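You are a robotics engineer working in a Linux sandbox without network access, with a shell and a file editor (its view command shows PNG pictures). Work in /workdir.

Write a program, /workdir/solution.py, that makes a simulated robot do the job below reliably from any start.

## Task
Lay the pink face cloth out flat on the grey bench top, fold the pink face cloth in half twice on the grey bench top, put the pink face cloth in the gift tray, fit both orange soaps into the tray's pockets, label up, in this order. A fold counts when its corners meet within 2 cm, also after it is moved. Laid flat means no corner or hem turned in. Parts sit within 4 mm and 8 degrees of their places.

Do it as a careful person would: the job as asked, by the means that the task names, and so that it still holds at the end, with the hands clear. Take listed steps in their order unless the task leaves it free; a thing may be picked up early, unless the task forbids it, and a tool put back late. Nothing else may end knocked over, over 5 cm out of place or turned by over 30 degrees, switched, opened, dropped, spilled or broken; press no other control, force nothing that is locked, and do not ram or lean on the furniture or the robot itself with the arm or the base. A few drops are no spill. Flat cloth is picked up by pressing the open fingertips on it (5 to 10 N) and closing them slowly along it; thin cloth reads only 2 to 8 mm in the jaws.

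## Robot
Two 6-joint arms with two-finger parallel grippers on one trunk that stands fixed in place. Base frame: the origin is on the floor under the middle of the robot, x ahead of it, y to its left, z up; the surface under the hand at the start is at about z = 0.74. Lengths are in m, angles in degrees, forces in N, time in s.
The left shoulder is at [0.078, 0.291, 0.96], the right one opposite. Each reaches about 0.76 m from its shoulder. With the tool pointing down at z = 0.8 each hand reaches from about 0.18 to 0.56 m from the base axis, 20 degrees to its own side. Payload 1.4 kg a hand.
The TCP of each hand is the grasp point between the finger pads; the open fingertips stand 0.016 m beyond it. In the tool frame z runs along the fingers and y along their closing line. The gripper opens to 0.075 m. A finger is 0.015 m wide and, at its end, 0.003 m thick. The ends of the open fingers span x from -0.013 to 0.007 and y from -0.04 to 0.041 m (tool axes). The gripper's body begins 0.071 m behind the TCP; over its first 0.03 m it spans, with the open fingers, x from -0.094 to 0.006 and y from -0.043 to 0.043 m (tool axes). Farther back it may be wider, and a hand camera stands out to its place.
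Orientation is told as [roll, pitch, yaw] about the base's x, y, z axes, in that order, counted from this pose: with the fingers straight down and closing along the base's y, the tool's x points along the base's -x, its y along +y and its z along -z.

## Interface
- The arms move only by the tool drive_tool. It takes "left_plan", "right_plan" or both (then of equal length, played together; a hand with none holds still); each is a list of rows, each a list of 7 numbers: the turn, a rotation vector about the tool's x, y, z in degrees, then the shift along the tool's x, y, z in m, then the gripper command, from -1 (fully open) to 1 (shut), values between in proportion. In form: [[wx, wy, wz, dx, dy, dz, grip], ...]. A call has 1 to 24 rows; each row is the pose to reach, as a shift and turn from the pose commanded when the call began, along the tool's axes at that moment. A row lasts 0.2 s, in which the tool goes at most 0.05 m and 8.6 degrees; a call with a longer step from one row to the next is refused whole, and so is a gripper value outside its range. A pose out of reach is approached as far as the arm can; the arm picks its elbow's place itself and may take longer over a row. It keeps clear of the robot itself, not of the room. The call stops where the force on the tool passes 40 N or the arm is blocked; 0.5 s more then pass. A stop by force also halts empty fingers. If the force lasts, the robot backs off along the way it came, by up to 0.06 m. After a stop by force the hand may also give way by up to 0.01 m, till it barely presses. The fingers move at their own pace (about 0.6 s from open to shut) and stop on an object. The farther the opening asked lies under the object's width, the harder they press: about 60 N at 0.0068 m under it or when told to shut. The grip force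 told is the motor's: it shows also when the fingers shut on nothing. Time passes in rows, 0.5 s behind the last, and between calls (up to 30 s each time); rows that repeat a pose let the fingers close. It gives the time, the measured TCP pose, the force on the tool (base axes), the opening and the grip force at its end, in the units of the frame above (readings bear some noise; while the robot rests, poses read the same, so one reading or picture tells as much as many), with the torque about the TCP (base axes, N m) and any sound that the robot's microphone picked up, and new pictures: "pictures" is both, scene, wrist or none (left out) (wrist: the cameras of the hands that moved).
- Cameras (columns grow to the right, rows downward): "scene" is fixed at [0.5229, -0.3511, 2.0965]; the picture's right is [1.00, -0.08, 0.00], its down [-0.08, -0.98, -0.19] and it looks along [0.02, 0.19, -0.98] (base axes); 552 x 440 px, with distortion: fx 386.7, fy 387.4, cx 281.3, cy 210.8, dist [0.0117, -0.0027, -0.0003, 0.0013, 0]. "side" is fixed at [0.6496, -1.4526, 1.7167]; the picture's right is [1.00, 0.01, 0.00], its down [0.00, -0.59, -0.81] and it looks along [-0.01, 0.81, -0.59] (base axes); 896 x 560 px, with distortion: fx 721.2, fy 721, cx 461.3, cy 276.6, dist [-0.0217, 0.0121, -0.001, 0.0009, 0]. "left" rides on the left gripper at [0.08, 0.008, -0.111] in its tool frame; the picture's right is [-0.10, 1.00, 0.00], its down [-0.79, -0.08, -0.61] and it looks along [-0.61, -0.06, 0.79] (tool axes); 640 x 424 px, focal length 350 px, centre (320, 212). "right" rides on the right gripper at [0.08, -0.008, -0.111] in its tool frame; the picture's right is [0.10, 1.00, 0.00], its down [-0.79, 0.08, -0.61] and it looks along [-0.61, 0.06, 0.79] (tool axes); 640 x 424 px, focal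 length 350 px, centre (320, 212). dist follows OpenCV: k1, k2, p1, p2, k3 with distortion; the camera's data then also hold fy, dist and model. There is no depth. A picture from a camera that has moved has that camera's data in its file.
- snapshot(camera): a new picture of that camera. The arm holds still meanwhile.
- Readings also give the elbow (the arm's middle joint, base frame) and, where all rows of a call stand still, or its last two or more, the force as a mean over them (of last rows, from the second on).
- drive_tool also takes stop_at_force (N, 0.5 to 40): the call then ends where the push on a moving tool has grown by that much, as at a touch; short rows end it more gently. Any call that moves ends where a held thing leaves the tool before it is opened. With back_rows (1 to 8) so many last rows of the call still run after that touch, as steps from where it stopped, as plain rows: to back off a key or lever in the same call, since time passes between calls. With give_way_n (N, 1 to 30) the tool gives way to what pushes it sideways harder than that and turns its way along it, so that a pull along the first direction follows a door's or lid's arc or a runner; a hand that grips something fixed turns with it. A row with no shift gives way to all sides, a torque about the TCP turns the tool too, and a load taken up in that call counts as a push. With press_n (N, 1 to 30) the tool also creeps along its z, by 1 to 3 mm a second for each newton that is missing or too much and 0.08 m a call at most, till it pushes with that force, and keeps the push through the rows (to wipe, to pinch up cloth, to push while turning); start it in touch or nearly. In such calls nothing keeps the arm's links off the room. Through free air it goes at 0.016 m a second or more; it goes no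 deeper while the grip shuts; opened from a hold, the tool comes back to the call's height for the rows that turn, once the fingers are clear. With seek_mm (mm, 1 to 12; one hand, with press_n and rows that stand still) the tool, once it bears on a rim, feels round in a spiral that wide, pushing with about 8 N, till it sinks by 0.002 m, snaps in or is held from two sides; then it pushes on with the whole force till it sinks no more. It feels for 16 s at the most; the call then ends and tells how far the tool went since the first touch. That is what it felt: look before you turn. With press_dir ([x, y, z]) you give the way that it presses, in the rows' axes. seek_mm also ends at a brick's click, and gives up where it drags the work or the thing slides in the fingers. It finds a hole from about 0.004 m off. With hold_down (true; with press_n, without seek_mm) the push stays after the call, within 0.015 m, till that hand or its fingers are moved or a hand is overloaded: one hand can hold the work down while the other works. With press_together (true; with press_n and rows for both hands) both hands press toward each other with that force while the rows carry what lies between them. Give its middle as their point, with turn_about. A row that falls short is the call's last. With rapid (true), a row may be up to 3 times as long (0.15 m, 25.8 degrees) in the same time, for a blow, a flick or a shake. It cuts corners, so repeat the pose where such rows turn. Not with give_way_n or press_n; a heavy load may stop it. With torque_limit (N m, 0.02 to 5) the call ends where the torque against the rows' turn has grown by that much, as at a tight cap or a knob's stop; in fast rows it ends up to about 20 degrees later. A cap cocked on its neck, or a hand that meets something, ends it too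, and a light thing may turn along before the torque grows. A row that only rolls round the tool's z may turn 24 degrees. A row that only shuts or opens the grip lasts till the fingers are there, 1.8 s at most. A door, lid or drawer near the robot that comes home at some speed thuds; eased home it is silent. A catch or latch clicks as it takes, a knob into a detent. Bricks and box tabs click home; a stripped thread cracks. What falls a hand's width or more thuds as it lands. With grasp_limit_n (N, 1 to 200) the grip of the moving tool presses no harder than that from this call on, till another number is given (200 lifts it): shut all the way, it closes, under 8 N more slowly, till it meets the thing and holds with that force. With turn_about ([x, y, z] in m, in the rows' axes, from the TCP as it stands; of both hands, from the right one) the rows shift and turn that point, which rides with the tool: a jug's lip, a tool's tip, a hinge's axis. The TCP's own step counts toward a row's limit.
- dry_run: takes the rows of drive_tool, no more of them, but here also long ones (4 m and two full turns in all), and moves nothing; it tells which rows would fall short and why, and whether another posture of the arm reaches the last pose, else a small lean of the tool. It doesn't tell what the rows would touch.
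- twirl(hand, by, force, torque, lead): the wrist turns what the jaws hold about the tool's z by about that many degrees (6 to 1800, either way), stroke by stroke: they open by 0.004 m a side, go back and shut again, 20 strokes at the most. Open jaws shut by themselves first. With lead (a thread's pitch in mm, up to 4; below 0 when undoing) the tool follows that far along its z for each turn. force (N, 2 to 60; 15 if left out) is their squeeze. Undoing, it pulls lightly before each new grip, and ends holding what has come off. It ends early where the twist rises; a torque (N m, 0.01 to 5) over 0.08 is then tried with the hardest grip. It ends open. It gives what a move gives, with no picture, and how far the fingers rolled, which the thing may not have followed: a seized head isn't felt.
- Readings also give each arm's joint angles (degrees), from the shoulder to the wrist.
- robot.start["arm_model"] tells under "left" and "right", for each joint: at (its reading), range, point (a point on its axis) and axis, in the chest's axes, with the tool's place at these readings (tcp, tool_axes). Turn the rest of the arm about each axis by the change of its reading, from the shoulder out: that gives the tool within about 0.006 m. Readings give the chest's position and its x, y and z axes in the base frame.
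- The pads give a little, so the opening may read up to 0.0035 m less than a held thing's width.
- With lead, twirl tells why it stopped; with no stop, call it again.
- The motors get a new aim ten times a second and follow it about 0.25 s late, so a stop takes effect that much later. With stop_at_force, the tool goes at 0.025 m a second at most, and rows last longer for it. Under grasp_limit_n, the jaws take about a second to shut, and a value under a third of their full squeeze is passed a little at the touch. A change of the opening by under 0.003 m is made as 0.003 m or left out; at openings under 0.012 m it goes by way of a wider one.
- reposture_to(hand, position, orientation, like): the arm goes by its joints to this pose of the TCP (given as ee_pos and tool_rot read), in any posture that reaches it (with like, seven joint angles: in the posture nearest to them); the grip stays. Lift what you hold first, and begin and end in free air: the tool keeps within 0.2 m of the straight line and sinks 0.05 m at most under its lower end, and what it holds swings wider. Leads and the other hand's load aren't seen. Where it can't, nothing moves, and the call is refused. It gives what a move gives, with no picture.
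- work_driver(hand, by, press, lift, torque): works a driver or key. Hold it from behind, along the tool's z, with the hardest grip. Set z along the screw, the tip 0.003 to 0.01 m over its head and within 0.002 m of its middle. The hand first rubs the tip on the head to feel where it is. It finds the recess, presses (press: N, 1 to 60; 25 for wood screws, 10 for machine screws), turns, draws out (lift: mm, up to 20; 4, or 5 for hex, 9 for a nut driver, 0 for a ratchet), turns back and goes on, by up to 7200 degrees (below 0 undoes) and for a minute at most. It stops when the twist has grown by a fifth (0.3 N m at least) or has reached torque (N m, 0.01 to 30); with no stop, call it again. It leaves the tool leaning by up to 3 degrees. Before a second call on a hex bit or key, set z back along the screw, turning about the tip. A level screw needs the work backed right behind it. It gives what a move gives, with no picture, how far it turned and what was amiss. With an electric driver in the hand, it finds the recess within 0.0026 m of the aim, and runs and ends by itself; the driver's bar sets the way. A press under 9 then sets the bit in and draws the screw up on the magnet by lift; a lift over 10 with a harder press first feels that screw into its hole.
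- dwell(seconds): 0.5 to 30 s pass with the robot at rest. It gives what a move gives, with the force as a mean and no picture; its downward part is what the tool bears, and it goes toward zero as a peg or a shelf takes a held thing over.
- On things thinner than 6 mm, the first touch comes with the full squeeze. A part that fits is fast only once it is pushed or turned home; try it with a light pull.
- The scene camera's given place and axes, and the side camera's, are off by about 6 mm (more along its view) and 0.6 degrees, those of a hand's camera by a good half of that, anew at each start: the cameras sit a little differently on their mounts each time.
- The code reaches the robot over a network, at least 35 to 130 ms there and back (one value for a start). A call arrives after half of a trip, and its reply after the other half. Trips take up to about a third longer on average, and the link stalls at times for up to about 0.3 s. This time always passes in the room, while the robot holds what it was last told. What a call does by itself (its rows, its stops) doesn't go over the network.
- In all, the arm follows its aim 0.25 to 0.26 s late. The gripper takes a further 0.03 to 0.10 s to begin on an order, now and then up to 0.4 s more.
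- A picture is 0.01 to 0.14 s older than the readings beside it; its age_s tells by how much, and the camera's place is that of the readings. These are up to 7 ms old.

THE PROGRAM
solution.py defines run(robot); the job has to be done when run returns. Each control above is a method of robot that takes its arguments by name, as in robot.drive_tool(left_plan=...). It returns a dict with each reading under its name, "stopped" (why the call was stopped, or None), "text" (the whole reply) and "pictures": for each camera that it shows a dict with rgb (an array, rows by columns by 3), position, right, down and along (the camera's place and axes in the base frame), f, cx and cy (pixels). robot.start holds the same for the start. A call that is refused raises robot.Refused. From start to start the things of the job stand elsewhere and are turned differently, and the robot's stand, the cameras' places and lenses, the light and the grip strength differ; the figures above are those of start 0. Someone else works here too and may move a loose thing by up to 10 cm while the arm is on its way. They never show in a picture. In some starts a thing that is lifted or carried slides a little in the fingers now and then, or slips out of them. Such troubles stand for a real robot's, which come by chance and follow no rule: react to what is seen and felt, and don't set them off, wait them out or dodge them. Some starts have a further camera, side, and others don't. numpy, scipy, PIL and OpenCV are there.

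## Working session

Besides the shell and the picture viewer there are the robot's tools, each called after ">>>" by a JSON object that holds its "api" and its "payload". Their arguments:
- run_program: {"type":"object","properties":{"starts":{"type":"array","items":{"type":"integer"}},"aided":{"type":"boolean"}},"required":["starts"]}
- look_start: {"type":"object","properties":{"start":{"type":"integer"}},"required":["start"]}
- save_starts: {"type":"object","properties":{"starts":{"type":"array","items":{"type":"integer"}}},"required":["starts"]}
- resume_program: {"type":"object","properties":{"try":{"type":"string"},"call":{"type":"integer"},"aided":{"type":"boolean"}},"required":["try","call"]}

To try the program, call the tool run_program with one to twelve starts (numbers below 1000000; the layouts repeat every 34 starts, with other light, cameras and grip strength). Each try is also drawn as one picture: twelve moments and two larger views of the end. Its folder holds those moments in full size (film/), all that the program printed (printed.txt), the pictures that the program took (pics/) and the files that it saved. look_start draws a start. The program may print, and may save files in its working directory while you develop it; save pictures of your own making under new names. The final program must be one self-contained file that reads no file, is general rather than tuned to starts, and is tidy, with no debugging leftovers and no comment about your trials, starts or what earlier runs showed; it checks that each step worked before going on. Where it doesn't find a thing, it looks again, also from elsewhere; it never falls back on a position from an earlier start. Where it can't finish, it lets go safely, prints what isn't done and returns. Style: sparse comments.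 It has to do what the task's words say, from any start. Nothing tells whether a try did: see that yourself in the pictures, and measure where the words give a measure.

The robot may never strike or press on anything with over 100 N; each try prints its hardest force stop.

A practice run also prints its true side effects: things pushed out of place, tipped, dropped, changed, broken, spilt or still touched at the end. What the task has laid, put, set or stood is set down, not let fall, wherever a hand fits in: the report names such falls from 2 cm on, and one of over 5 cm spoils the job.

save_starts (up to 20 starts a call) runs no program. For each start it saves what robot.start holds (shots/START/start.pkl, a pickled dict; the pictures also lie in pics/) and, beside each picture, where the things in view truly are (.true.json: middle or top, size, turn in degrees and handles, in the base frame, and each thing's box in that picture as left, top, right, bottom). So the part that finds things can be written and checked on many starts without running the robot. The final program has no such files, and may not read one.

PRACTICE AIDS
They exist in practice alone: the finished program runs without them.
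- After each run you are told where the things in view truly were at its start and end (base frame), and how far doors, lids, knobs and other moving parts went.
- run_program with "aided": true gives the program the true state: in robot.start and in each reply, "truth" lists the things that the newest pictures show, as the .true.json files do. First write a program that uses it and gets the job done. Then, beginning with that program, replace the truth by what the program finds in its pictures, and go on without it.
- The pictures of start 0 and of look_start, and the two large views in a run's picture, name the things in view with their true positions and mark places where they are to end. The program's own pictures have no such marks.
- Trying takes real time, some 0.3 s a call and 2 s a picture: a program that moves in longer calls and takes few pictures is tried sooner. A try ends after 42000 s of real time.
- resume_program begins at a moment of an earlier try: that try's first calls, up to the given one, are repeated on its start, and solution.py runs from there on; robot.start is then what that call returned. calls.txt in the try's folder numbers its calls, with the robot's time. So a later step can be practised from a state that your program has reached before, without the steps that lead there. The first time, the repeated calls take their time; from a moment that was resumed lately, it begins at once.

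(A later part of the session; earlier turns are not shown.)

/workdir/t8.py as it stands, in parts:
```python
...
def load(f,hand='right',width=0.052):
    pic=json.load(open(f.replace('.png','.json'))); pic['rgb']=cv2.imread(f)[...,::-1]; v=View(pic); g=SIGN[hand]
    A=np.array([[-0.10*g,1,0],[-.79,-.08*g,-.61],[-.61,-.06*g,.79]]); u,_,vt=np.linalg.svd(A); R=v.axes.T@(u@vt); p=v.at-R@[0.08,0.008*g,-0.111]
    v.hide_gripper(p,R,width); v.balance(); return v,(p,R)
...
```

View /workdir/v/m0.png

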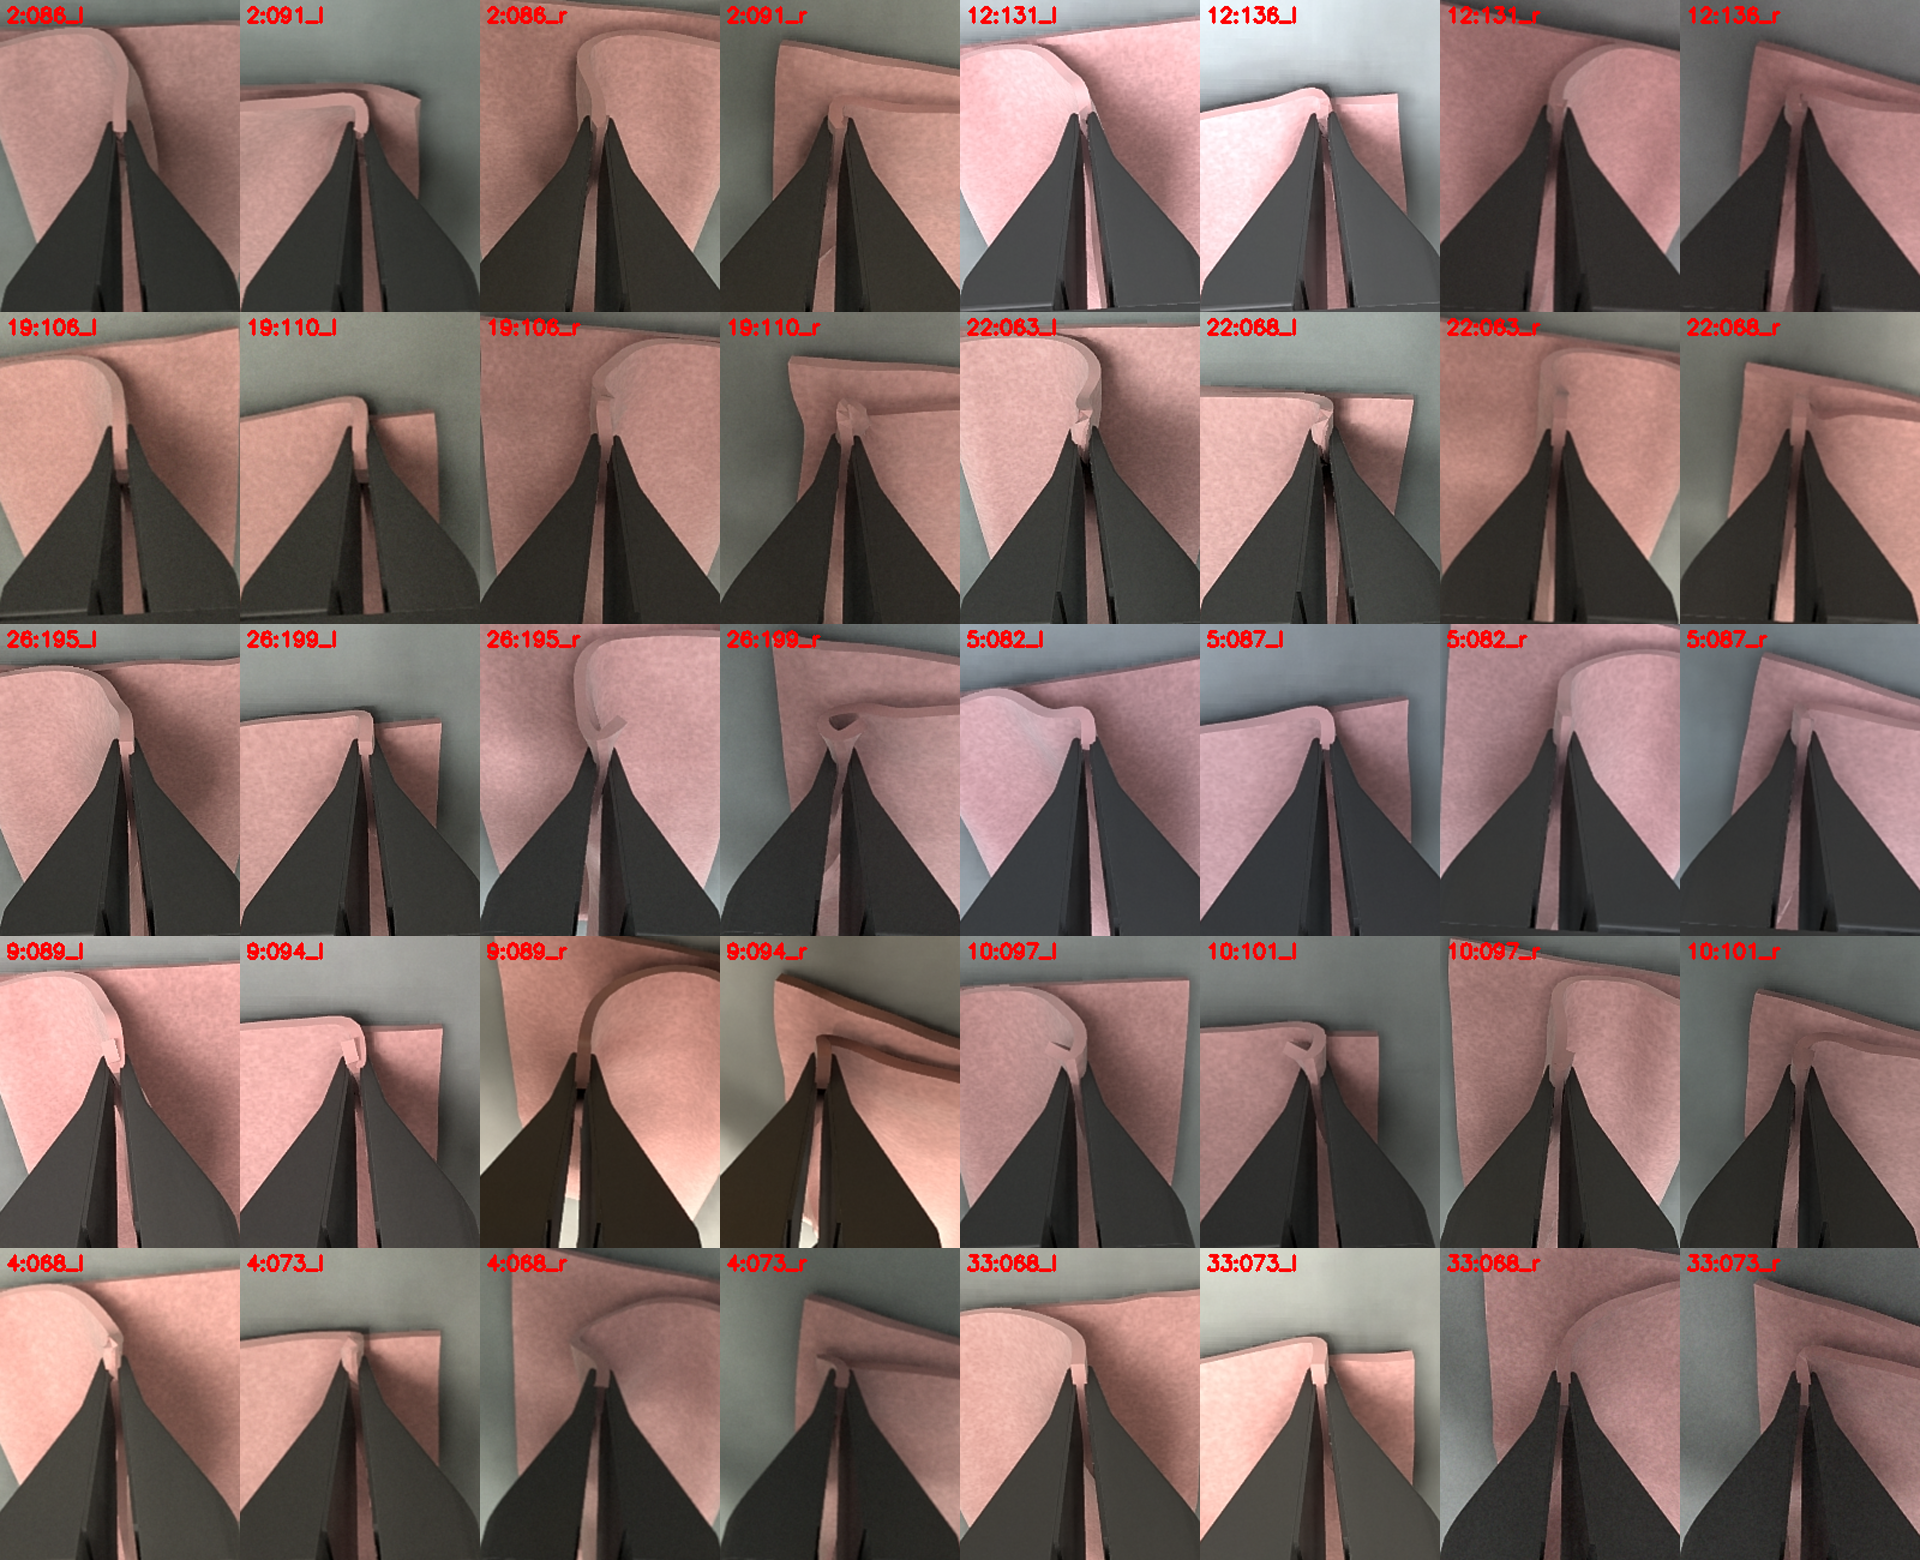

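```bash
cd /workdir; for n in 19 4 9; do echo == $n; sed -n '/^STOW/,/^GAPS stow/p' runs/014_start$n/log.txt | grep -v "LOOK\|sight\|tray" | sed 's/  */ /g' | cut -c1-135 | head -6; done; for n in 2 22; do echo == $n; sed -n '/^off centre/,$p' runs/014_start$n/log.txt | sed 's/  */ /g' | cut -c1-150 | tail -n 32 | head -26; done; cat src/f_soap.py
```

```text
== 19
STOW
 touch t=197 r p=[0.439 0.139 0.78 ] e=[2.4 3.8 7. ] rot=[ 41. -1. -13.] F=[ 1. -0. 5.] w=0.0616 ff=0.0
 | ['stopped in row 10 (right hand): the force on the tool passed its limit at 40 N (the readings are from after the stop); the command
 pinch t=201 r p=[0.449 0.163 0.765] e=[6.1 0.7 8.5] rot=[ 41. -0. -14.] F=[-7. -8. 11.] w=0.0092 ff=54.3
 carry t=204 r p=[0.449 0.18 0.895] e=[ 1.6 -1.7 -12. ] rot=[ 39. -1. -14.] F=[ 0. 0. -3.] w=0.0085 ff=54.3
 carry t=208 r p=[ 0.505 -0.246 0.905] e=[ 0.1 -2.9 -2.1] rot=[ 38. -1. -19.] F=[-13. 4. -1.] w=0.0085 ff=54.3
== 4
STOW
 touch t=140 r p=[0.506 0.126 0.782] e=[ 1.7 -0.1 7.8] rot=[ 52. -10. 4.] F=[ 1. -1. 5.] w=0.062 ff=0.0
 | ['stopped in row 9 (right hand): the force on the tool passed its limit at 40 N (the readings are from after the stop); the commande
 pinch t=144 r p=[0.512 0.154 0.76 ] e=[ 9.9 -3.7 7.4] rot=[ 55. -13. 2.] F=[-8. -8. 11.] w=0.0075 ff=15.0
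 regrip t=146 r p=[0.511 0.157 0.761] e=[ 9.5 -0.8 7.5] rot=[ 55. -14. 2.] F=[-9. -8. 10.] w=0.0063 ff=52.8
 carry t=148 r p=[0.502 0.178 0.894] e=[ 1.8 1.5 -8.5] rot=[ 58. -16. 1.] F=[-3. -0. -4.] w=0.006 ff=52.7
== 9
STOW
 touch t=177 r p=[0.488 0.243 0.773] e=[-0.5 1.5 3.4] rot=[ 51. -32. -3.] F=[-10. -10. 4.] w=0.0621 ff=0.0
 | ['stopped in row 13 (right hand): the force on the tool passed its limit at 44 N (the readings are from after the stop); the command
 | ['stopped in row 5 (right hand): the arm was blocked (hand on something outside); the commanded pose is now the measured one']
 pinch t=182 r p=[0.497 0.253 0.761] e=[0. 0. 0.] rot=[ 59. -34. -9.] F=[ 8. 2. 13.] w=0.0064 ff=30.9
 carry t=184 r p=[0.492 0.29 0.898] e=[ 2.6 1.7 -2.4] rot=[ 65. -39. -12.] F=[-2. -1. -3.] w=0.0064 ff=30.5
== 2
 bring t=264 r p=[ 0.435 -0.226 0.798] e=[-0.2 0.2 -0.1] rot=[ -1. -1. -12.] F=[-8. -2. 0.] w=0.0514 ff=17.7
 held [ 2. -0.8 14.8] [-179.5 0. 90.1] {'soap': [0.92, 0.92, 0.92, 0.92, 0.92, 0.92, 0.92]}
 tray [ 539.8 -200.6 768.1] [ 1.2 0. 168. ] {'tray': [0.96]}
 MISFIT [ 1.965 0.627 14.873] -0.1 0.2 | true [ 2.7 0.5 15. ] 0 2 tray [0.54, -0.198] 169.0
 lower t=269 r p=[ 0.438 -0.226 0.791] e=[ 3.6 -1.3 11.7] rot=[ -2. -1. -12.] F=[7. 1. 5.] w=0.0514 ff=18.1
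 held [ 2. -0.9 14.4] [180. 0.1 90.2] {'soap': [0.92, 0.92, 0.92, 0.92, 0.92, 0.92, 0.92]}
 tray [ 540.1 -200.8 768.3] [ 0.9 -0. 167.9] {'tray': [0.95]}
 MISFIT [0.843 3.709 8.812] -0.2 1.4 | true [1.1 3.3 9. ] 0 2 tray [0.54, -0.198] 169.0
 bring t=275 r p=[ 0.434 -0.224 0.796] e=[-1.1 -0.3 -0.3] rot=[ -1. 0. -12.] F=[-9. -1. 1.] w=0.0514 ff=17.3
 held [ 1.9 -0.7 14.8] [-179.7 0. 90.2] {'soap': [0.92, 0.92, 0.92, 0.92, 0.92, 0.92, 0.92]}
 tray [ 538.9 -201.4 767.9] [ 1.1 -0.2 167.9] {'tray': [0.96]}
 MISFIT [-0.538 -0.085 13.224] -0.1 0.5 | true [-0.1 -1.1 13. ] 0 3 tray [0.54, -0.198] 169.0
 bring t=278 r p=[ 0.433 -0.223 0.797] e=[ 0.1 -0.2 0.3] rot=[ -1. -0. -12.] F=[ 8. 1. -2.] w=0.0514 ff=17.8
 held [ 2. -1.1 14.9] [-179.7 -0.1 90.2] {'soap': [0.92, 0.92, 0.92, 0.92, 0.92, 0.92, 0.92]}
 tray [ 539.8 -200.4 768.9] [ 1.1 0.1 168.1] {'tray': [0.96]}
 MISFIT [ 0.094 -1.915 13.738] -0.1 0.3 | true [ 0.1 -2. 14. ] 0 3 tray [0.54, -0.198] 169.0
 lower t=283 r p=[ 0.435 -0.224 0.785] e=[ 1.1 -1.2 4.4] rot=[ -1. -1. -12.] F=[ 9. 1. -2.] w=0.0514 ff=17.2
 held [ 2.2 -0.8 15.2] [-179. -0.2 90.1] {'soap': [0.86, 0.86, 0.86, 0.86, 0.86, 0.86, 0.86]}
 tray [ 539.8 -200.4 768.7] [ 0.9 -0. 168. ] {'tray': [0.94]}
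 MISFIT [-0.47 0.033 1.256] 0.2 0.7 | true [-0.3 -0.1 1. ] 0 2 tray [0.54, -0.198] 169.0
 SEATED [-0.095 0.687 -0.523] 0.9 2.5 | true [-0.3 -0.1 0. ] 1 0 tray [0.54, -0.198] 169.0 {'soap': [0.92, 0.92, 0.92, 0.92, 0.92, 0.92, 0.92], 'tray'
 | EXC Traceback (most recent call last):
 File "solution.py", line 1587, in run
 try: main(robot)
 ~~~~^^^^^^^
 File "solution.py", line 1585, in main
== 22
SURVEY 271.9 [ 0.465 -0.316 0.77 ] 145 [array([ 0.35 , -0.302, 0.754]), array([ 0.224, -0.31 , 0.754])] {'rough': 1.1, 'tray': (1.1, 0.797461034387721
PLAN right [ 0. 0. 16.] [180. 0. 90.] 0 180
 soap [ 0.356 -0.302 0.754] {'soaps': [0.94, 0.13], 'soap': [0.9, 0.9, 0.9, 0.9, 0.9, 0.9, 0.9]} [ 348.8 -298.4 768. ] [-2.1 -0.6 54.3]
 bring t=282 r p=[ 0.349 -0.299 0.809] e=[ 1.3 -0.8 -0.6] rot=[ 0. -2. -36.] F=[-5. -1. 1.] w=0.0716 ff=0.1
 soap [ 0.347 -0.294 0.768] {'soaps': [1.01, 0.14], 'soap': [0.91, 0.91, 0.51, 0.91, 0.91, 0.91, 0.91]} [ 349.6 -296.6 768. ] [-0.5 -0.3 53.6]
 bring t=285 r p=[ 0.351 -0.298 0.785] e=[ 1.2 -1. 1.2] rot=[ 0. -1. -37.] F=[-6. -0. 3.] w=0.0716 ff=0.1
 at soap [ 0.6 0. 16.7] [-179.7 0.6 89.8] want [ 0. 0. 16.] [180. 0. 90.] {'soap': [0.91, 0.91, 0.91, 0.91, 0.91, 0.91, 0.91]}
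 grip t=288 r p=[ 0.351 -0.298 0.785] e=[ 2. -1.3 1.3] rot=[ 0. -1. -37.] F=[-6. -0. 4.] w=0.0515 ff=16.3
 held [ 1.1 0.6 16.7] [179.7 0.6 88.7] {'soap': [0.97, 0.97, 0.97, 0.97, 0.97, 0.97, 0.97]}
 held [ 0.7 0.6 16.8] [179.7 0.6 88.7] {'soap': [0.99, 0.99, 0.99, 0.99, 0.99, 0.99, 0.99]}
 tray [ 457. -316.7 768.3] [ -0.3 -1.4 144.6] {'tray': [0.97]}
 MISFIT [-3.255 2.917 41.696] -0.3 0.9 | true [-2.9 2.9 43. ] 0 2 tray [0.458, -0.32] 144.0
 bring t=297 r p=[ 0.349 -0.297 0.801] e=[-0.7 1. 0.9] rot=[ -0. 2. -37.] F=[ 3. -1. -3.] w=0.0515 ff=16.5
 held [ 1.2 0.4 16.5] [179.6 0.4 88.8] {'soap': [0.95, 0.95, 0.95, 0.95, 0.95, 0.95, 0.95]}
 tray [ 456.7 -317.1 768.2] [ -0.8 -1.6 144.6] {'tray': [0.97]}
 MISFIT [-0.963 -1.871 15.096] -0.6 0.8 | true [-0.7 -1.7 15. ] 0 3 tray [0.458, -0.32] 144.0
 lower t=302 r p=[ 0.351 -0.298 0.787] e=[ 1.3 -0.1 4. ] rot=[ 1. 2. -37.] F=[ 6. -1. 0.] w=0.0515 ff=17.1
 held [ 1.4 0.5 16.6] [-179.8 0.4 88.9] {'soap': [0.87, 0.87, 0.87, 0.87, 0.87, 0.87, 0.87]}
 tray [ 457.6 -317.1 768.6] [ -0.8 -1.4 144.7] {'tray': [0.93]}
 MISFIT [-0.558 0.093 0.972] -0.3 0.9 | true [0.3 0.3 1. ] 0 3 tray [0.458, -0.32] 144.0
 SEATED [-0.432 1.01 -0.685] -0.3 2.9 | true [-0.3 1.1 0. ] 0 0 tray [0.458, -0.32] 144.0 {'soap': [0.93, 0.93, 0.93, 0.93, 0.93, 0.93, 0.93], 'tray':
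 | EXC Traceback (most recent call last):
 File "solution.py", line 1587, in run
 try: main(robot)
 ~~~~^^^^^^^
 File "solution.py", line 1585, in main

# ---------------------------------------------------------------- the soaps

def seat_of(tray, pocket, flip=0, lift=0.0):
    """The pose of a soap in a pocket, or `lift` above that."""
    return carried(tray, (POCKETS[pocket] + UP * (SOAP[2] - POCKET_DEPTH + lift), rz(math.radians(90 + flip))))


def hand_for(soap, held):
    """The hand's pose that puts a soap, `held` so in its frame, at a pose."""
    R = soap[1] @ held[1].T
    return soap[0] - R @ held[0], R


def misfit(soap, tray, pocket):
    """How a soap lies off its seat: the shift in the tray's axes, the yaw and the tilt."""
    p, R = within(seat_of(tray, pocket), soap)
    return p, wrap(bearing(R[:, 0]), 180), math.degrees(math.acos(min(R[2, 2], 1)))


class Soaps:
    def __init__(self, rig):
        self.rig = rig
        self.seated = set()

    def is_placed(self, soap, tray):
        return any(norm(misfit(soap, tray, k)[0][:2]) < 0.04 for k in self.seated)

    def survey(self):
        tray = self.rig.search(find_tray, 'the tray')
        soaps = self.rig.search(lambda view: [s for s in find_soaps(view) if not self.is_placed(s, tray)], 'a soap')
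        log('SURVEY', NOW[0], tray[0], round(bearing(tray[1][:, 0])), [s[0] for s in soaps], DBG); DBG.clear()  #DEV
        return tray, soaps

    def plan(self, soap, tray):
        """Hand, hold, pocket and flip with which the hand reaches both the soap and its seat."""
        def strain(hand, p, R):
            out = np.r_[unit(p[:2] - base_of(hand)[:2]), 0]
            if not reaches(hand, p, R):
                return math.inf
            return 5 * sum(not reaches(hand, p + k * out + z * UP, R)
                           for k, z in ((-0.01, -0.01), (-0.025, 0), (0.015, 0.02), (0.03, 0.04)))

        plans = []
        for hand, yaw, pitch in itertools.product(HANDS, (90, -90, 0, 180), range(-36, 41, 4)):
            R = tool(yaw, pitch)
            held = within((-TIP * R[:, 2] + 0.009 * abs(R[2, 0]) * UP, R), (np.zeros(3), np.eye(3)))
            cost = 0.6 * abs(pitch) + 6 * (yaw % 180 == 0) + strain(hand, *hand_for(soap, held))
            for pocket, flip in itertools.product({0, 1} - self.seated, (0, 180)) if cost < math.inf else ():
                plans.append((cost + strain(hand, *hand_for(seat_of(tray, pocket, flip), held)),
                              hand, held, pocket, flip))
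        plans = [p for p in plans if p[0] < math.inf]
        return min(plans, key=lambda p: p[0])[1:] if plans else None

    def reach(self, hand, soap, held, lift=0.0):
        p, R = hand_for(soap, held)
        end = tips(p, R)
        return leaning(hand, end[:2], end[2] - BENCH + lift, R)

    def bring(self, hand, pose, step=0.012, within=0.001):
        """Go to a pose with care and take a picture there."""
        done = self.rig.move({hand: [(*pose, None)]}, step=step, hold=1)
        self.rig.settle([hand], within, 3)
        self.rig.stay([hand], pictures='wrist')
        dev_show(self.rig, hand, 'bring')  #DEV
        return done

    def look_for(self, hand, soap, tray):
        """The soap nearest to where one is expected, as the hand's camera sees it, or None."""
        view, xy = self.rig.hand_view(hand), soap[0][:2]
        rough = sorted(find_soaps(view, xy - 0.17, xy + 0.17, soap[0][2]), key=lambda s: norm(s[0] - soap[0]))
        for guess in rough + [soap]:
            found = sight_soap(view, guess)
            log('  soap', guess[0], DBG, None if found is None else dev_pose(found)); DBG.clear()  #DEV
            if found is not None and not self.is_placed(found, tray):
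                flip = 180 * (found[1][:, 0] @ soap[1][:, 0] < 0)
                return found[0], found[1] @ rz(math.radians(flip))
        return None

    def take(self, hand, soap, held, tray):
        """Grip a soap and lift it; returns how it then lies in the hand and where it lay, or None."""
        rig = self.rig
        size = 2 * abs(held[1][1]) @ SOAP
        rig.travel({hand: self.reach(hand, soap, held, 0.11)}, size + 0.018,
                   then={hand: [(*self.reach(hand, soap, held, 0.075), None)]}, hold=1, pictures='wrist')
        for look in range(4):
            seen = self.look_for(hand, soap, tray)
            if seen is None:
                return None
            soap, moved = seen, norm(seen[0] - soap[0])
            if look and moved < 0.008:
                break
            self.bring(hand, self.reach(hand, soap, held, 0.06 if moved > 0.06 else 0.026), 0.02, 0.002)
        self.bring(hand, self.reach(hand, soap, held), 0.008, 0.002)
        log('  at soap', dev_pose(within(rig.pose(hand), sight_soap(rig.hand_view(hand), soap) or soap)), 'want', dev_pose(held), DBG); DBG.clear()  #DEV
        rig.grip([hand], 0.0, hold=3, grasp_limit_n=20)
        dev_show(rig, hand, 'grip')  #DEV
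        if abs(rig.width(hand) - size) > 0.006:
            return None
        rig.move({hand: [(*self.reach(hand, soap, held, 0.056), None)]}, step=0.014, hold=1, pictures='wrist')
        held = self.in_hand(hand, rig.hand_view(hand), held)
        return held and (held, soap)

    def in_hand(self, hand, view, held):
        """How the soap now lies in the hand; None if it is gone."""
        if self.rig.width(hand) < 0.03:
            return None
        pose = self.rig.pose(hand)
        seen = sight_soap(view, carried(pose, held), 0.005)
        log('  held', None if seen is None else dev_pose(within(pose, seen)), DBG); DBG.clear()  #DEV
        return held if seen is None else within(pose, seen)

    def take_stock(self, hand, held, tray):
        """How the soap lies in the hand and where the tray is, by the last picture; None if either is lost."""
        view = self.rig.hand_view(hand)
        held = self.in_hand(hand, view, held)
        if held is None:
            return None
        view.hide(points_of(carried(self.rig.pose(hand), held), CUBE * (SOAP + 0.001)))
        tray = sight_tray(view, tray)
        log('  tray', None if tray is None else dev_pose(tray), DBG); DBG.clear()  #DEV
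        return tray and (held, tray)

    def set_in(self, hand, held, tray, pocket, flip):
        """Steer the held soap over the pocket by sight and circle it in; returns the tray's pose, or None."""
        rig = self.rig

        def at(xy, height):
            p, R = seat_of(tray, pocket, flip, POCKET_DEPTH + height)
            return self.reach(hand, (p + np.r_[xy, 0], R), held)

        if not rig.travel({hand: at((0, 0), 0.037)}, hold=1, pictures='wrist'):
            return None
        looks, pushes, pushed = 0, 0, False
        while pushes < 6 and looks < 8:
            stock = self.take_stock(hand, held, tray)
            if stock is None:
                return None
            held, tray = stock
            soap = carried(rig.pose(hand), held)
            off, yaw, tilt = misfit(soap, tray, pocket)
            log(f'  MISFIT {off * 1000} {yaw:.1f} {tilt:.1f} | {dev_misfit()}')  #DEV
            bias = 0.002 * bool(pushes) * heading(120 * pushes)
            looks += 1
            if pushed and off[2] < POCKET_DEPTH - 0.0028 and abs(off[:2]).max() < 0.0035:
                rig.grip([hand], rig.width(hand) + 0.009, hold=2)
                rig.move({hand: [(*self.reach(hand, soap, held, 0.035), None)]}, step=0.01, hold=1, pictures='wrist')
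                return tray
            if pushed:
                rig.move({hand: [(*at(bias, 0.012), None)]}, step=0.01)
                looks, pushes, pushed = 0, pushes + 1, False
            elif (off[2] < POCKET_DEPTH + 0.01 and abs(yaw) < 2 + 0.5 * looks
                  and norm(soap[0][:2] - seat_of(tray, pocket)[0][:2] - bias) < 0.001 + 0.0004 * looks):
                radii = np.array([0, 2, 3, 4, 4, 5, 5, 6, 6, 7, 7, 7, 6, 5, 4, 2, 0]) / 1000
                rig.move({hand: [(*at(bias + r * heading(51 * k), -0.003 - 0.0005 * k), None)
                                 for k, r in enumerate(radii)]}, step=0.007, hold=1, pictures='wrist')
                dev_show(rig, hand, 'lower')  #DEV
                looks, pushed = 0, True
                continue
            self.bring(hand, at(bias, 0.02 if norm(off[:2]) > 0.015 else 0.006))
        return None

    def put_back(self, hand, held, soap):
        rig = self.rig
        rig.rise([hand], 0.09)
        rig.travel({hand: self.reach(hand, soap, held, 0.05)})
        rig.move({hand: [(*self.reach(hand, soap, held, -0.002), None)]}, step=0.01, hold=1)
        rig.grip([hand], rig.width(hand) + 0.015, hold=2)

    def is_seated(self, hand, tray, pocket):
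        view = self.rig.hand_view(hand)
        soap, tray = sight_soap(view, seat_of(tray, pocket), 0.004), sight_tray(view, tray)
        if soap is None or tray is None:
            log('  SEATED?', DBG); DBG.clear()  #DEV
            return False
        off, yaw, tilt = misfit(soap, tray, pocket)
        log(f'  SEATED {off * 1000} {yaw:.1f} {tilt:.1f} | {dev_misfit()}', DBG); DBG.clear()  #DEV
        return abs(off).max() < 0.004 and abs(yaw) < 6 and tilt < 6

    def move_one(self, soap, tray, hand, held, pocket, flip):
        log('PLAN', hand, dev_pose(held), pocket, flip)  #DEV
        taken = self.take(hand, soap, held, tray)
        if taken:
            tray = self.set_in(hand, taken[0], tray, pocket, flip)
            if tray and self.is_seated(hand, tray, pocket):
                self.seated.add(pocket)
            elif self.rig.width(hand) > 0.03 and self.rig.squeeze(hand) > 3:
                self.put_back(hand, *taken)

    def fill(self):
        for _ in range(VAR.get('soap_attempts', 8)):
            tray, soaps = self.survey()
            for soap in soaps:
                plan = self.plan(soap, tray)
                if plan:
                    self.move_one(soap, tray, *plan)
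                    break
            if len(self.seated) == 2:
                return
        raise Failed(f'{2 - len(self.seated)} of the soaps not seated')
```

```bash
cd /workdir; for n in 2 22 9 12; do echo == $n; sed -n '/^off centre/,$p' runs/014_start$n/log.txt | grep "SURVEY\|PLAN\|SEATED\|grip\|  |\|None\|lower\|at soap" | sed 's/  */ /g; s/{.soap.: \[\([0-9.]*\)[^]]*\]/{\1/g' | cut -c1-150 | head -24; done
```

```text
== 2
SURVEY 195.3 [ 0.554 -0.193 0.769] 168 [array([ 0.286, -0.304, 0.754]), array([ 0.296, -0.228, 0.754])] {'rough': 1.14, 'tray': (1.14, 0.8935160823746
PLAN right [-0. 0. 16.6] [176. 0. 90.] 0 180
 at soap [ 0.5 2.3 16.2] [176.4 -0.1 90.1] want [-0. 0. 16.6] [176. 0. 90.] {1.0}
 grip t=210 r p=[ 0.269 -0.319 0.767] e=[-1.8 -1. -0.6] rot=[-2. 2. -8.] F=[0. 0. 3.] w=0.0514 ff=19.2
 | ['stopped in row 5 (right hand): the held thing left the tool; the commanded pose is now the measured one']
SURVEY 216.5 [ 0.554 -0.193 0.769] 168 [array([ 0.296, -0.228, 0.754]), array([ 0.29 , -0.312, 0.754])] {'rough': 1.14, 'tray': (1.14, 0.8941035284617
PLAN right [-0. 0. 16.6] [176. 0. 90.] 0 180
 at soap [ 0.2 0.3 16.9] [176.3 0. 90.1] want [-0. 0. 16.6] [176. 0. 90.] {1.0}
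 grip t=231 r p=[ 0.283 -0.237 0.767] e=[1.8 1.2 0.5] rot=[-2. 1. -8.] F=[-5. -2. 2.] w=0.0514 ff=18.3
 | ['stopped in row 5 (right hand): the held thing left the tool; the commanded pose is now the measured one']
SURVEY 237.0 [ 0.554 -0.193 0.769] 168 [array([ 0.302, -0.228, 0.754]), array([ 0.29 , -0.312, 0.754])] {'rough': 1.14, 'tray': (1.14, 0.8924520152194
PLAN right [ 0. 0. 16.] [180. 0. 90.] 0 180
 at soap [ 2.2 -0.6 15.7] [-179.2 0. 90.3] want [ 0. 0. 16.] [180. 0. 90.] {1.0}
 grip t=250 r p=[ 0.289 -0.238 0.766] e=[ 1.2 0.7 -0.5] rot=[ -2. -3. -10.] F=[0. 1. 3.] w=0.0514 ff=17.7
 lower t=269 r p=[ 0.438 -0.226 0.791] e=[ 3.6 -1.3 11.7] rot=[ -2. -1. -12.] F=[7. 1. 5.] w=0.0514 ff=18.1
 lower t=283 r p=[ 0.435 -0.224 0.785] e=[ 1.1 -1.2 4.4] rot=[ -1. -1. -12.] F=[ 9. 1. -2.] w=0.0514 ff=17.2
 SEATED [-0.095 0.687 -0.523] 0.9 2.5 | true [-0.3 -0.1 0. ] 1 0 tray [0.54, -0.198] 169.0 {0.92, 'tray': [0.87]}
 | EXC Traceback (most recent call last):
== 22
SURVEY 168.3 [ 0.465 -0.316 0.769] 145 [array([ 0.246, -0.226, 0.754]), array([ 0.248, -0.304, 0.754])] {'rough': 1.13, 'tray': (1.13, 0.8505882633461
PLAN right [-0.4 -0. 17.8] [168. 0. 90.] 0 180
 at soap [ 0.7 -2. 18.1] [168.9 0. 89.8] want [-0.4 -0. 17.8] [168. 0. 90.] {0.99}
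 grip t=184 r p=[ 0.24 -0.23 0.77] e=[1.6 0.5 0.1] rot=[ 1. 10. 0.] F=[-1. 1. 3.] w=0.0515 ff=16.3
 lower t=195 r p=[ 0.353 -0.302 0.789] e=[ 1.8 -1.1 3.8] rot=[ 1. 15. -36.] F=[ 7. -1. 1.] w=0.0515 ff=16.0
 SEATED [ 0.052 1.34 -1.078] 0.0 7.0 | true [1.7 0.1 0. ] 0 0 tray [0.459, -0.32] 144.0 {0.98, 'tray': [0.9]}
SURVEY 202.0 [ 0.465 -0.316 0.77 ] 145 [array([ 0.248, -0.304, 0.754]), array([ 0.354, -0.304, 0.754])] {'rough': 1.1, 'tray': (1.1, 0.794969375909674
PLAN right [-0.4 -0. 17.8] [168. 0. 90.] 0 180
 at soap [-0.6 -0.4 16.6] [168.4 0.4 90.2] want [-0.4 -0. 17.8] [168. 0. 90.] {0.99}
 grip t=214 r p=[ 0.238 -0.307 0.769] e=[-1. 0.2 -0.8] rot=[ 1. 10. 0.] F=[-1. 2. 4.] w=0.0515 ff=16.7
 | ["right hand out of reach, approached as far as the arm can: row 1 (row 1: the arm can't take that pose from this posture; short by 0.0 m and 3.0 d
SURVEY 271.9 [ 0.465 -0.316 0.77 ] 145 [array([ 0.35 , -0.302, 0.754]), array([ 0.224, -0.31 , 0.754])] {'rough': 1.1, 'tray': (1.1, 0.797461034387721
PLAN right [ 0. 0. 16.] [180. 0. 90.] 0 180
 at soap [ 0.6 0. 16.7] [-179.7 0.6 89.8] want [ 0. 0. 16.] [180. 0. 90.] {0.91}
 grip t=288 r p=[ 0.351 -0.298 0.785] e=[ 2. -1.3 1.3] rot=[ 0. -1. -37.] F=[-6. -0. 4.] w=0.0515 ff=16.3
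 lower t=302 r p=[ 0.351 -0.298 0.787] e=[ 1.3 -0.1 4. ] rot=[ 1. 2. -37.] F=[ 6. -1. 0.] w=0.0515 ff=17.1
 SEATED [-0.432 1.01 -0.685] -0.3 2.9 | true [-0.3 1.1 0. ] 0 0 tray [0.458, -0.32] 144.0 {0.93, 'tray': [0.87]}
 | EXC Traceback (most recent call last):
== 9
SURVEY 203.1 [ 0.533 -0.077 0.775] -146 [array([ 0.282, -0.184, 0.754]), array([ 0.298, -0.106, 0.754])] {'rough': 1.2, 'tray': (1.2, 0.71923799719951
PLAN right [-0. 0. 16.6] [176. 0. 90.] 1 180
 at soap [ 1.3 1.3 17.4] [176.6 0. 89.5] want [-0. 0. 16.6] [176. 0. 90.] {1.0}
 grip t=221 r p=[ 0.28 -0.181 0.77 ] e=[4.2 1.4 2.3] rot=[ -1. 2. -14.] F=[ 1. -1. -2.] w=0.0515 ff=20.1
 lower t=244 r p=[ 0.422 -0.093 0.789] e=[1. 0.7 4.4] rot=[ 0. 4. 32.] F=[ 7. 3. -2.] w=0.0515 ff=19.5
 SEATED [0.903 0.979 0.145] 0.2 3.5 | true [1.3 1.2 0. ] -0 0 tray [0.527, -0.076] -146.0 {0.93, 'tray': [0.86]}
SURVEY 253.8 [ 0.533 -0.078 0.774] -146 [array([ 0.298, -0.106, 0.754])] {'rough': 1.17, 'tray': (1.17, 0.6320295412429953), 'soaps': [0.42, 0.34, 0.0
PLAN right [ 0. 0. 16.] [180. 0. 90.] 0 180
 at soap [ 0.3 0.2 15.3] [-179.5 0.1 89.7] want [ 0. 0. 16.] [180. 0. 90.] {1.0}
 grip t=269 r p=[ 0.293 -0.107 0.765] e=[ 0.6 -0. -1.5] rot=[ -1. -1. -15.] F=[-0. 1. 3.] w=0.0515 ff=19.0
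 lower t=291 r p=[ 0.476 -0.173 0.792] e=[ 4.7 1.7 16.7] rot=[ 3. -0. 34.] F=[10. 3. 3.] w=0.0515 ff=19.1
 lower t=320 r p=[ 0.474 -0.17 0.792] e=[ 3.5 1.2 15.9] rot=[ 3. 1. 34.] F=[10. 2. 3.] w=0.0515 ff=18.8
 lower t=348 r p=[ 0.474 -0.176 0.792] e=[ 3.9 0.6 18.2] rot=[ 4. 2. 33.] F=[10. 3. 4.] w=0.0515 ff=18.4
 lower t=388 r p=[ 0.47 -0.172 0.786] e=[-0.7 -0. 5.8] rot=[ 2. 4. 33.] F=[11. 5. -0.] w=0.0515 ff=19.6
 SEATED [ 0.298 0.113 -0.912] 0.9 3.5 | true [ 0.7 -0.4 0. ] 1 0 true [1.3 1.2 0. ] -0 0 tray [0.527, -0.077] -146.0 {0.91, 'rough': 0.56, 'tray': [0.
== 12
SURVEY 259.0 [ 0.428 -0.26 0.774] -77 [array([ 0.238, -0.17 , 0.754]), array([ 0.226, -0.248, 0.754])] {'rough': 1.12, 'tray': (1.12, 0.71331583974285
PLAN right [-0.4 -0. 17.8] [168. 0. 90.] 0 0
 at soap [ 1.3 -2.2 16.6] [168.5 0.2 89.2] want [-0.4 -0. 17.8] [168. 0. 90.] {0.99}
 grip t=274 r p=[ 0.24 -0.144 0.769] e=[-0.2 0.6 -1.4] rot=[ 2. 10. -13.] F=[ 1. -1. 3.] w=0.0515 ff=16.2
 lower t=304 r p=[ 0.503 -0.333 0.793] e=[0.1 2.4 9.4] rot=[ 1. 12. -81.] F=[ 8. -2. 1.] w=0.0515 ff=16.2
 lower t=318 r p=[ 0.504 -0.336 0.788] e=[ 1.6 -0.5 5.7] rot=[ 1. 12. -82.] F=[ 9. -3. -0.] w=0.0515 ff=16.0
 SEATED [-0.344 -0.993 -0.76 ] 0.2 3.7 | true [-0.7 -0.8 0. ] 0 0 tray [0.431, -0.242] -77.0 {0.99, 'tray': [0.91]}
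SURVEY 325.4 [ 0.429 -0.259 0.775] -77 [array([ 0.226, -0.248, 0.754])] {'rough': 1.09, 'tray': (1.09, 0.6286536286181751), 'soaps': [0.44, 0.28, 0.03
PLAN right [-0.4 -0. 17.8] [168. 0. 90.] 1 0
 at soap [ 1.2 -0.6 16.7] [171.7 0.4 89.7] want [-0.4 -0. 17.8] [168. 0. 90.] {0.99}
 grip t=342 r p=[ 0.233 -0.225 0.768] e=[ 2.7 0.4 -0.5] rot=[ 1. 5. -13.] F=[-3. -2. 2.] w=0.0515 ff=16.0
 lower t=361 r p=[ 0.414 -0.36 0.788] e=[ 1.4 -0.8 6.1] rot=[ 2. 8. -81.] F=[ 6. -3. -0.] w=0.0515 ff=16.2
 SEATED [ 0.64 -0.845 0.124] 0.1 3.0 | true [-0.7 -0.8 0. ] 0 0 true [-0.5 -0.1 0. ] 0 0 tray [0.431, -0.242] -77.0 {1.0, 'tray': [0.88]}
```

```bash
cd /workdir; cat > t11.py <<'E'
import json,numpy as np
for n in range(34):
    T=json.load(open(f'shots/{n}/pics/000_scene.true.json'))['things']; g=lambda s:[t for t in T if t['name']==s][0]
    t=g('wooden gift tray'); a=np.radians(t['yaw']); R=np.array([[np.cos(a),-np.sin(a)],[np.sin(a),np.cos(a)]])
    P=np.array(t['centre'][:2])+np.array([[x,y] for x in (-.134,.134) for y in (-.103,.103)])@R.T; k=P[:,1].argmax()
    s=g('white soap tray'); b=g('grey bench top'); c=g('pink face cloth')
    print(n,'tray',t['centre'][:2],t['yaw'],'top',P[k].round(2),'soapdish',np.round(s['centre'][:2],2),'cloth',np.round(c['centre'][:2],2),'bench',b.get('top',b.get('centre'))[:2])
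E
python3 t11.py
```

```text
0 tray [0.521, -0.184] 151.0 top [ 0.45 -0.03] soapdish [ 0.28 -0.27] cloth [0.62 0.23] bench [0.595, -0.13]
1 tray [0.406, -0.315] -84.0 top [ 0.49 -0.17] soapdish [ 0.24 -0.32] cloth [0.52 0.22] bench [0.545, -0.18]
2 tray [0.54, -0.198] 169.0 top [ 0.43 -0.07] soapdish [ 0.28 -0.27] cloth [0.69 0.33] bench [0.595, -0.13]
3 tray [0.475, -0.211] -136.0 top [ 0.5  -0.04] soapdish [ 0.24 -0.3 ] cloth [0.61 0.21] bench [0.545, -0.18]
4 tray [0.444, -0.238] -79.0 top [ 0.52 -0.09] soapdish [ 0.24 -0.31] cloth [0.62 0.21] bench [0.545, -0.18]
5 tray [0.547, -0.215] -109.0 top [ 0.49 -0.05] soapdish [ 0.3  -0.14] cloth [0.59 0.41] bench [0.595, -0.03]
6 tray [0.459, -0.257] -167.0 top [ 0.57 -0.13] soapdish [ 0.23 -0.26] cloth [0.56 0.28] bench [0.545, -0.18]
7 tray [0.499, -0.31] -116.0 top [ 0.47 -0.14] soapdish [ 0.24 -0.26] cloth [0.59 0.24] bench [0.545, -0.13]
8 tray [0.452, -0.33] 159.0 top [ 0.36 -0.19] soapdish [ 0.23 -0.32] cloth [0.6  0.23] bench [0.545, -0.18]
9 tray [0.527, -0.076] -146.0 top [0.58 0.08] soapdish [ 0.28 -0.14] cloth [0.58 0.41] bench [0.595, -0.03]
10 tray [0.534, -0.204] -140.0 top [ 0.57 -0.04] soapdish [ 0.28 -0.17] cloth [0.61 0.45] bench [0.595, -0.03]
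11 tray [0.495, -0.323] -78.0 top [ 0.57 -0.17] soapdish [ 0.3  -0.32] cloth [0.59 0.24] bench [0.595, -0.18]
12 tray [0.431, -0.242] -77.0 top [ 0.5  -0.09] soapdish [ 0.24 -0.19] cloth [0.59 0.34] bench [0.545, -0.08]
13 tray [0.527, -0.177] -79.0 top [ 0.6  -0.03] soapdish [ 0.32 -0.22] cloth [0.62 0.34] bench [0.645, -0.13]
14 tray [0.578, -0.39] 135.0 top [ 0.56 -0.22] soapdish [ 0.33 -0.33] cloth [0.64 0.21] bench [0.645, -0.23]
15 tray [0.446, -0.144] -107.0 top [0.39 0.01] soapdish [ 0.25 -0.21] cloth [0.58 0.36] bench [0.545, -0.08]
16 tray [0.502, -0.452] -158.0 top [ 0.59 -0.31] soapdish [ 0.29 -0.37] cloth [0.57 0.23] bench [0.595, -0.23]
17 tray [0.513, -0.35] -177.0 top [ 0.64 -0.24] soapdish [ 0.3  -0.35] cloth [0.6  0.19] bench [0.595, -0.23]
18 tray [0.61, 0.133] -43.0 top [0.58 0.3 ] soapdish [0.46 0.01] cloth [0.24 0.67] bench [0.583, 0.329]
19 tray [0.488, -0.251] 72.0 top [ 0.43 -0.09] soapdish [ 0.28 -0.17] cloth [0.59 0.44] bench [0.595, -0.03]
20 tray [0.473, -0.296] -90.0 top [ 0.37 -0.16] soapdish [ 0.27 -0.3 ] cloth [0.58 0.25] bench [0.595, -0.18]
21 tray [0.495, -0.313] -108.0 top [ 0.44 -0.15] soapdish [ 0.24 -0.25] cloth [0.56 0.27] bench [0.545, -0.13]
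22 tray [0.459, -0.32] 144.0 top [ 0.41 -0.16] soapdish [ 0.24 -0.27] cloth [0.58 0.28] bench [0.545, -0.13]
23 tray [0.523, -0.386] -137.0 top [ 0.55 -0.22] soapdish [ 0.28 -0.36] cloth [0.66 0.21] bench [0.595, -0.23]
24 tray [0.487, -0.13] -164.0 top [0.59 0.01] soapdish [ 0.23 -0.2 ] cloth [0.57 0.31] bench [0.545, -0.08]
25 tray [0.463, -0.247] -176.0 top [ 0.59 -0.13] soapdish [ 0.25 -0.22] cloth [0.64 0.33] bench [0.545, -0.08]
26 tray [0.422, -0.36] 76.0 top [ 0.35 -0.21] soapdish [ 0.23 -0.32] cloth [0.57 0.23] bench [0.545, -0.18]
27 tray [0.458, -0.272] -113.0 top [ 0.42 -0.11] soapdish [ 0.24 -0.3 ] cloth [0.59 0.23] bench [0.545, -0.18]
28 tray [0.558, -0.226] 106.0 top [ 0.62 -0.07] soapdish [ 0.34 -0.15] cloth [0.61 0.4 ] bench [0.645, -0.03]
29 tray [0.42, -0.436] 90.0 top [ 0.52 -0.3 ] soapdish [ 0.23 -0.34] cloth [0.55 0.19] bench [0.545, -0.23]
30 tray [0.452, -0.372] 103.0 top [ 0.52 -0.22] soapdish [ 0.24 -0.3 ] cloth [0.56 0.28] bench [0.545, -0.18]
31 tray [0.458, -0.142] -106.0 top [0.4  0.02] soapdish [ 0.25 -0.17] cloth [0.59 0.4 ] bench [0.545, -0.03]
32 tray [0.481, -0.244] 162.0 top [ 0.39 -0.1 ] soapdish [ 0.25 -0.26] cloth [0.49 0.31] bench [0.545, -0.13]
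33 tray [0.445, -0.273] -119.0 top [ 0.42 -0.11] soapdish [ 0.22 -0.27] cloth [0.56 0.27] bench [0.545, -0.13]
```

```bash
cd /workdir; ls; wc -l src/*.py; cat mk.sh
```

```text
__pycache__
cs.py
e1.py
e2.py
e3.py
e4.py
e5.py
e6.py
ex.py
f1.py
f2.py
fake.py
geo.py
keys.py
kin.py
lib0.py
lib1.py
log.txt
mk.sh
mont.py
ov.py
pics
pk.py
pv.py
runs
shots
sm.sh
solution.py
src
start0
sv.py
t1.py
t10.py
t11.py
t2.py
t3.py
t4.py
t5.py
t6.py
t7.py
t8.py
t9.py
t_scene.py
t_tips.py
tl.py
v
  199 src/a_base.py
  242 src/b_vision.py
  256 src/c_rig.py
  197 src/d_things.py
  422 src/e_cloth.py
  200 src/f_soap.py
   21 src/x10.py
    6 src/x11.py
   38 src/x12.py
   30 src/x13.py
   21 src/x9.py
   41 src/z_dev.py
 1673 total
#!/bin/sh
cd /workdir; cat src/a_base.py src/b_vision.py src/c_rig.py $(ls src/d_*.py 2>/dev/null) src/e_cloth.py $(ls src/f_*.py 2>/dev/null) src/z_dev.py keys.py "$@" > solution.py
```

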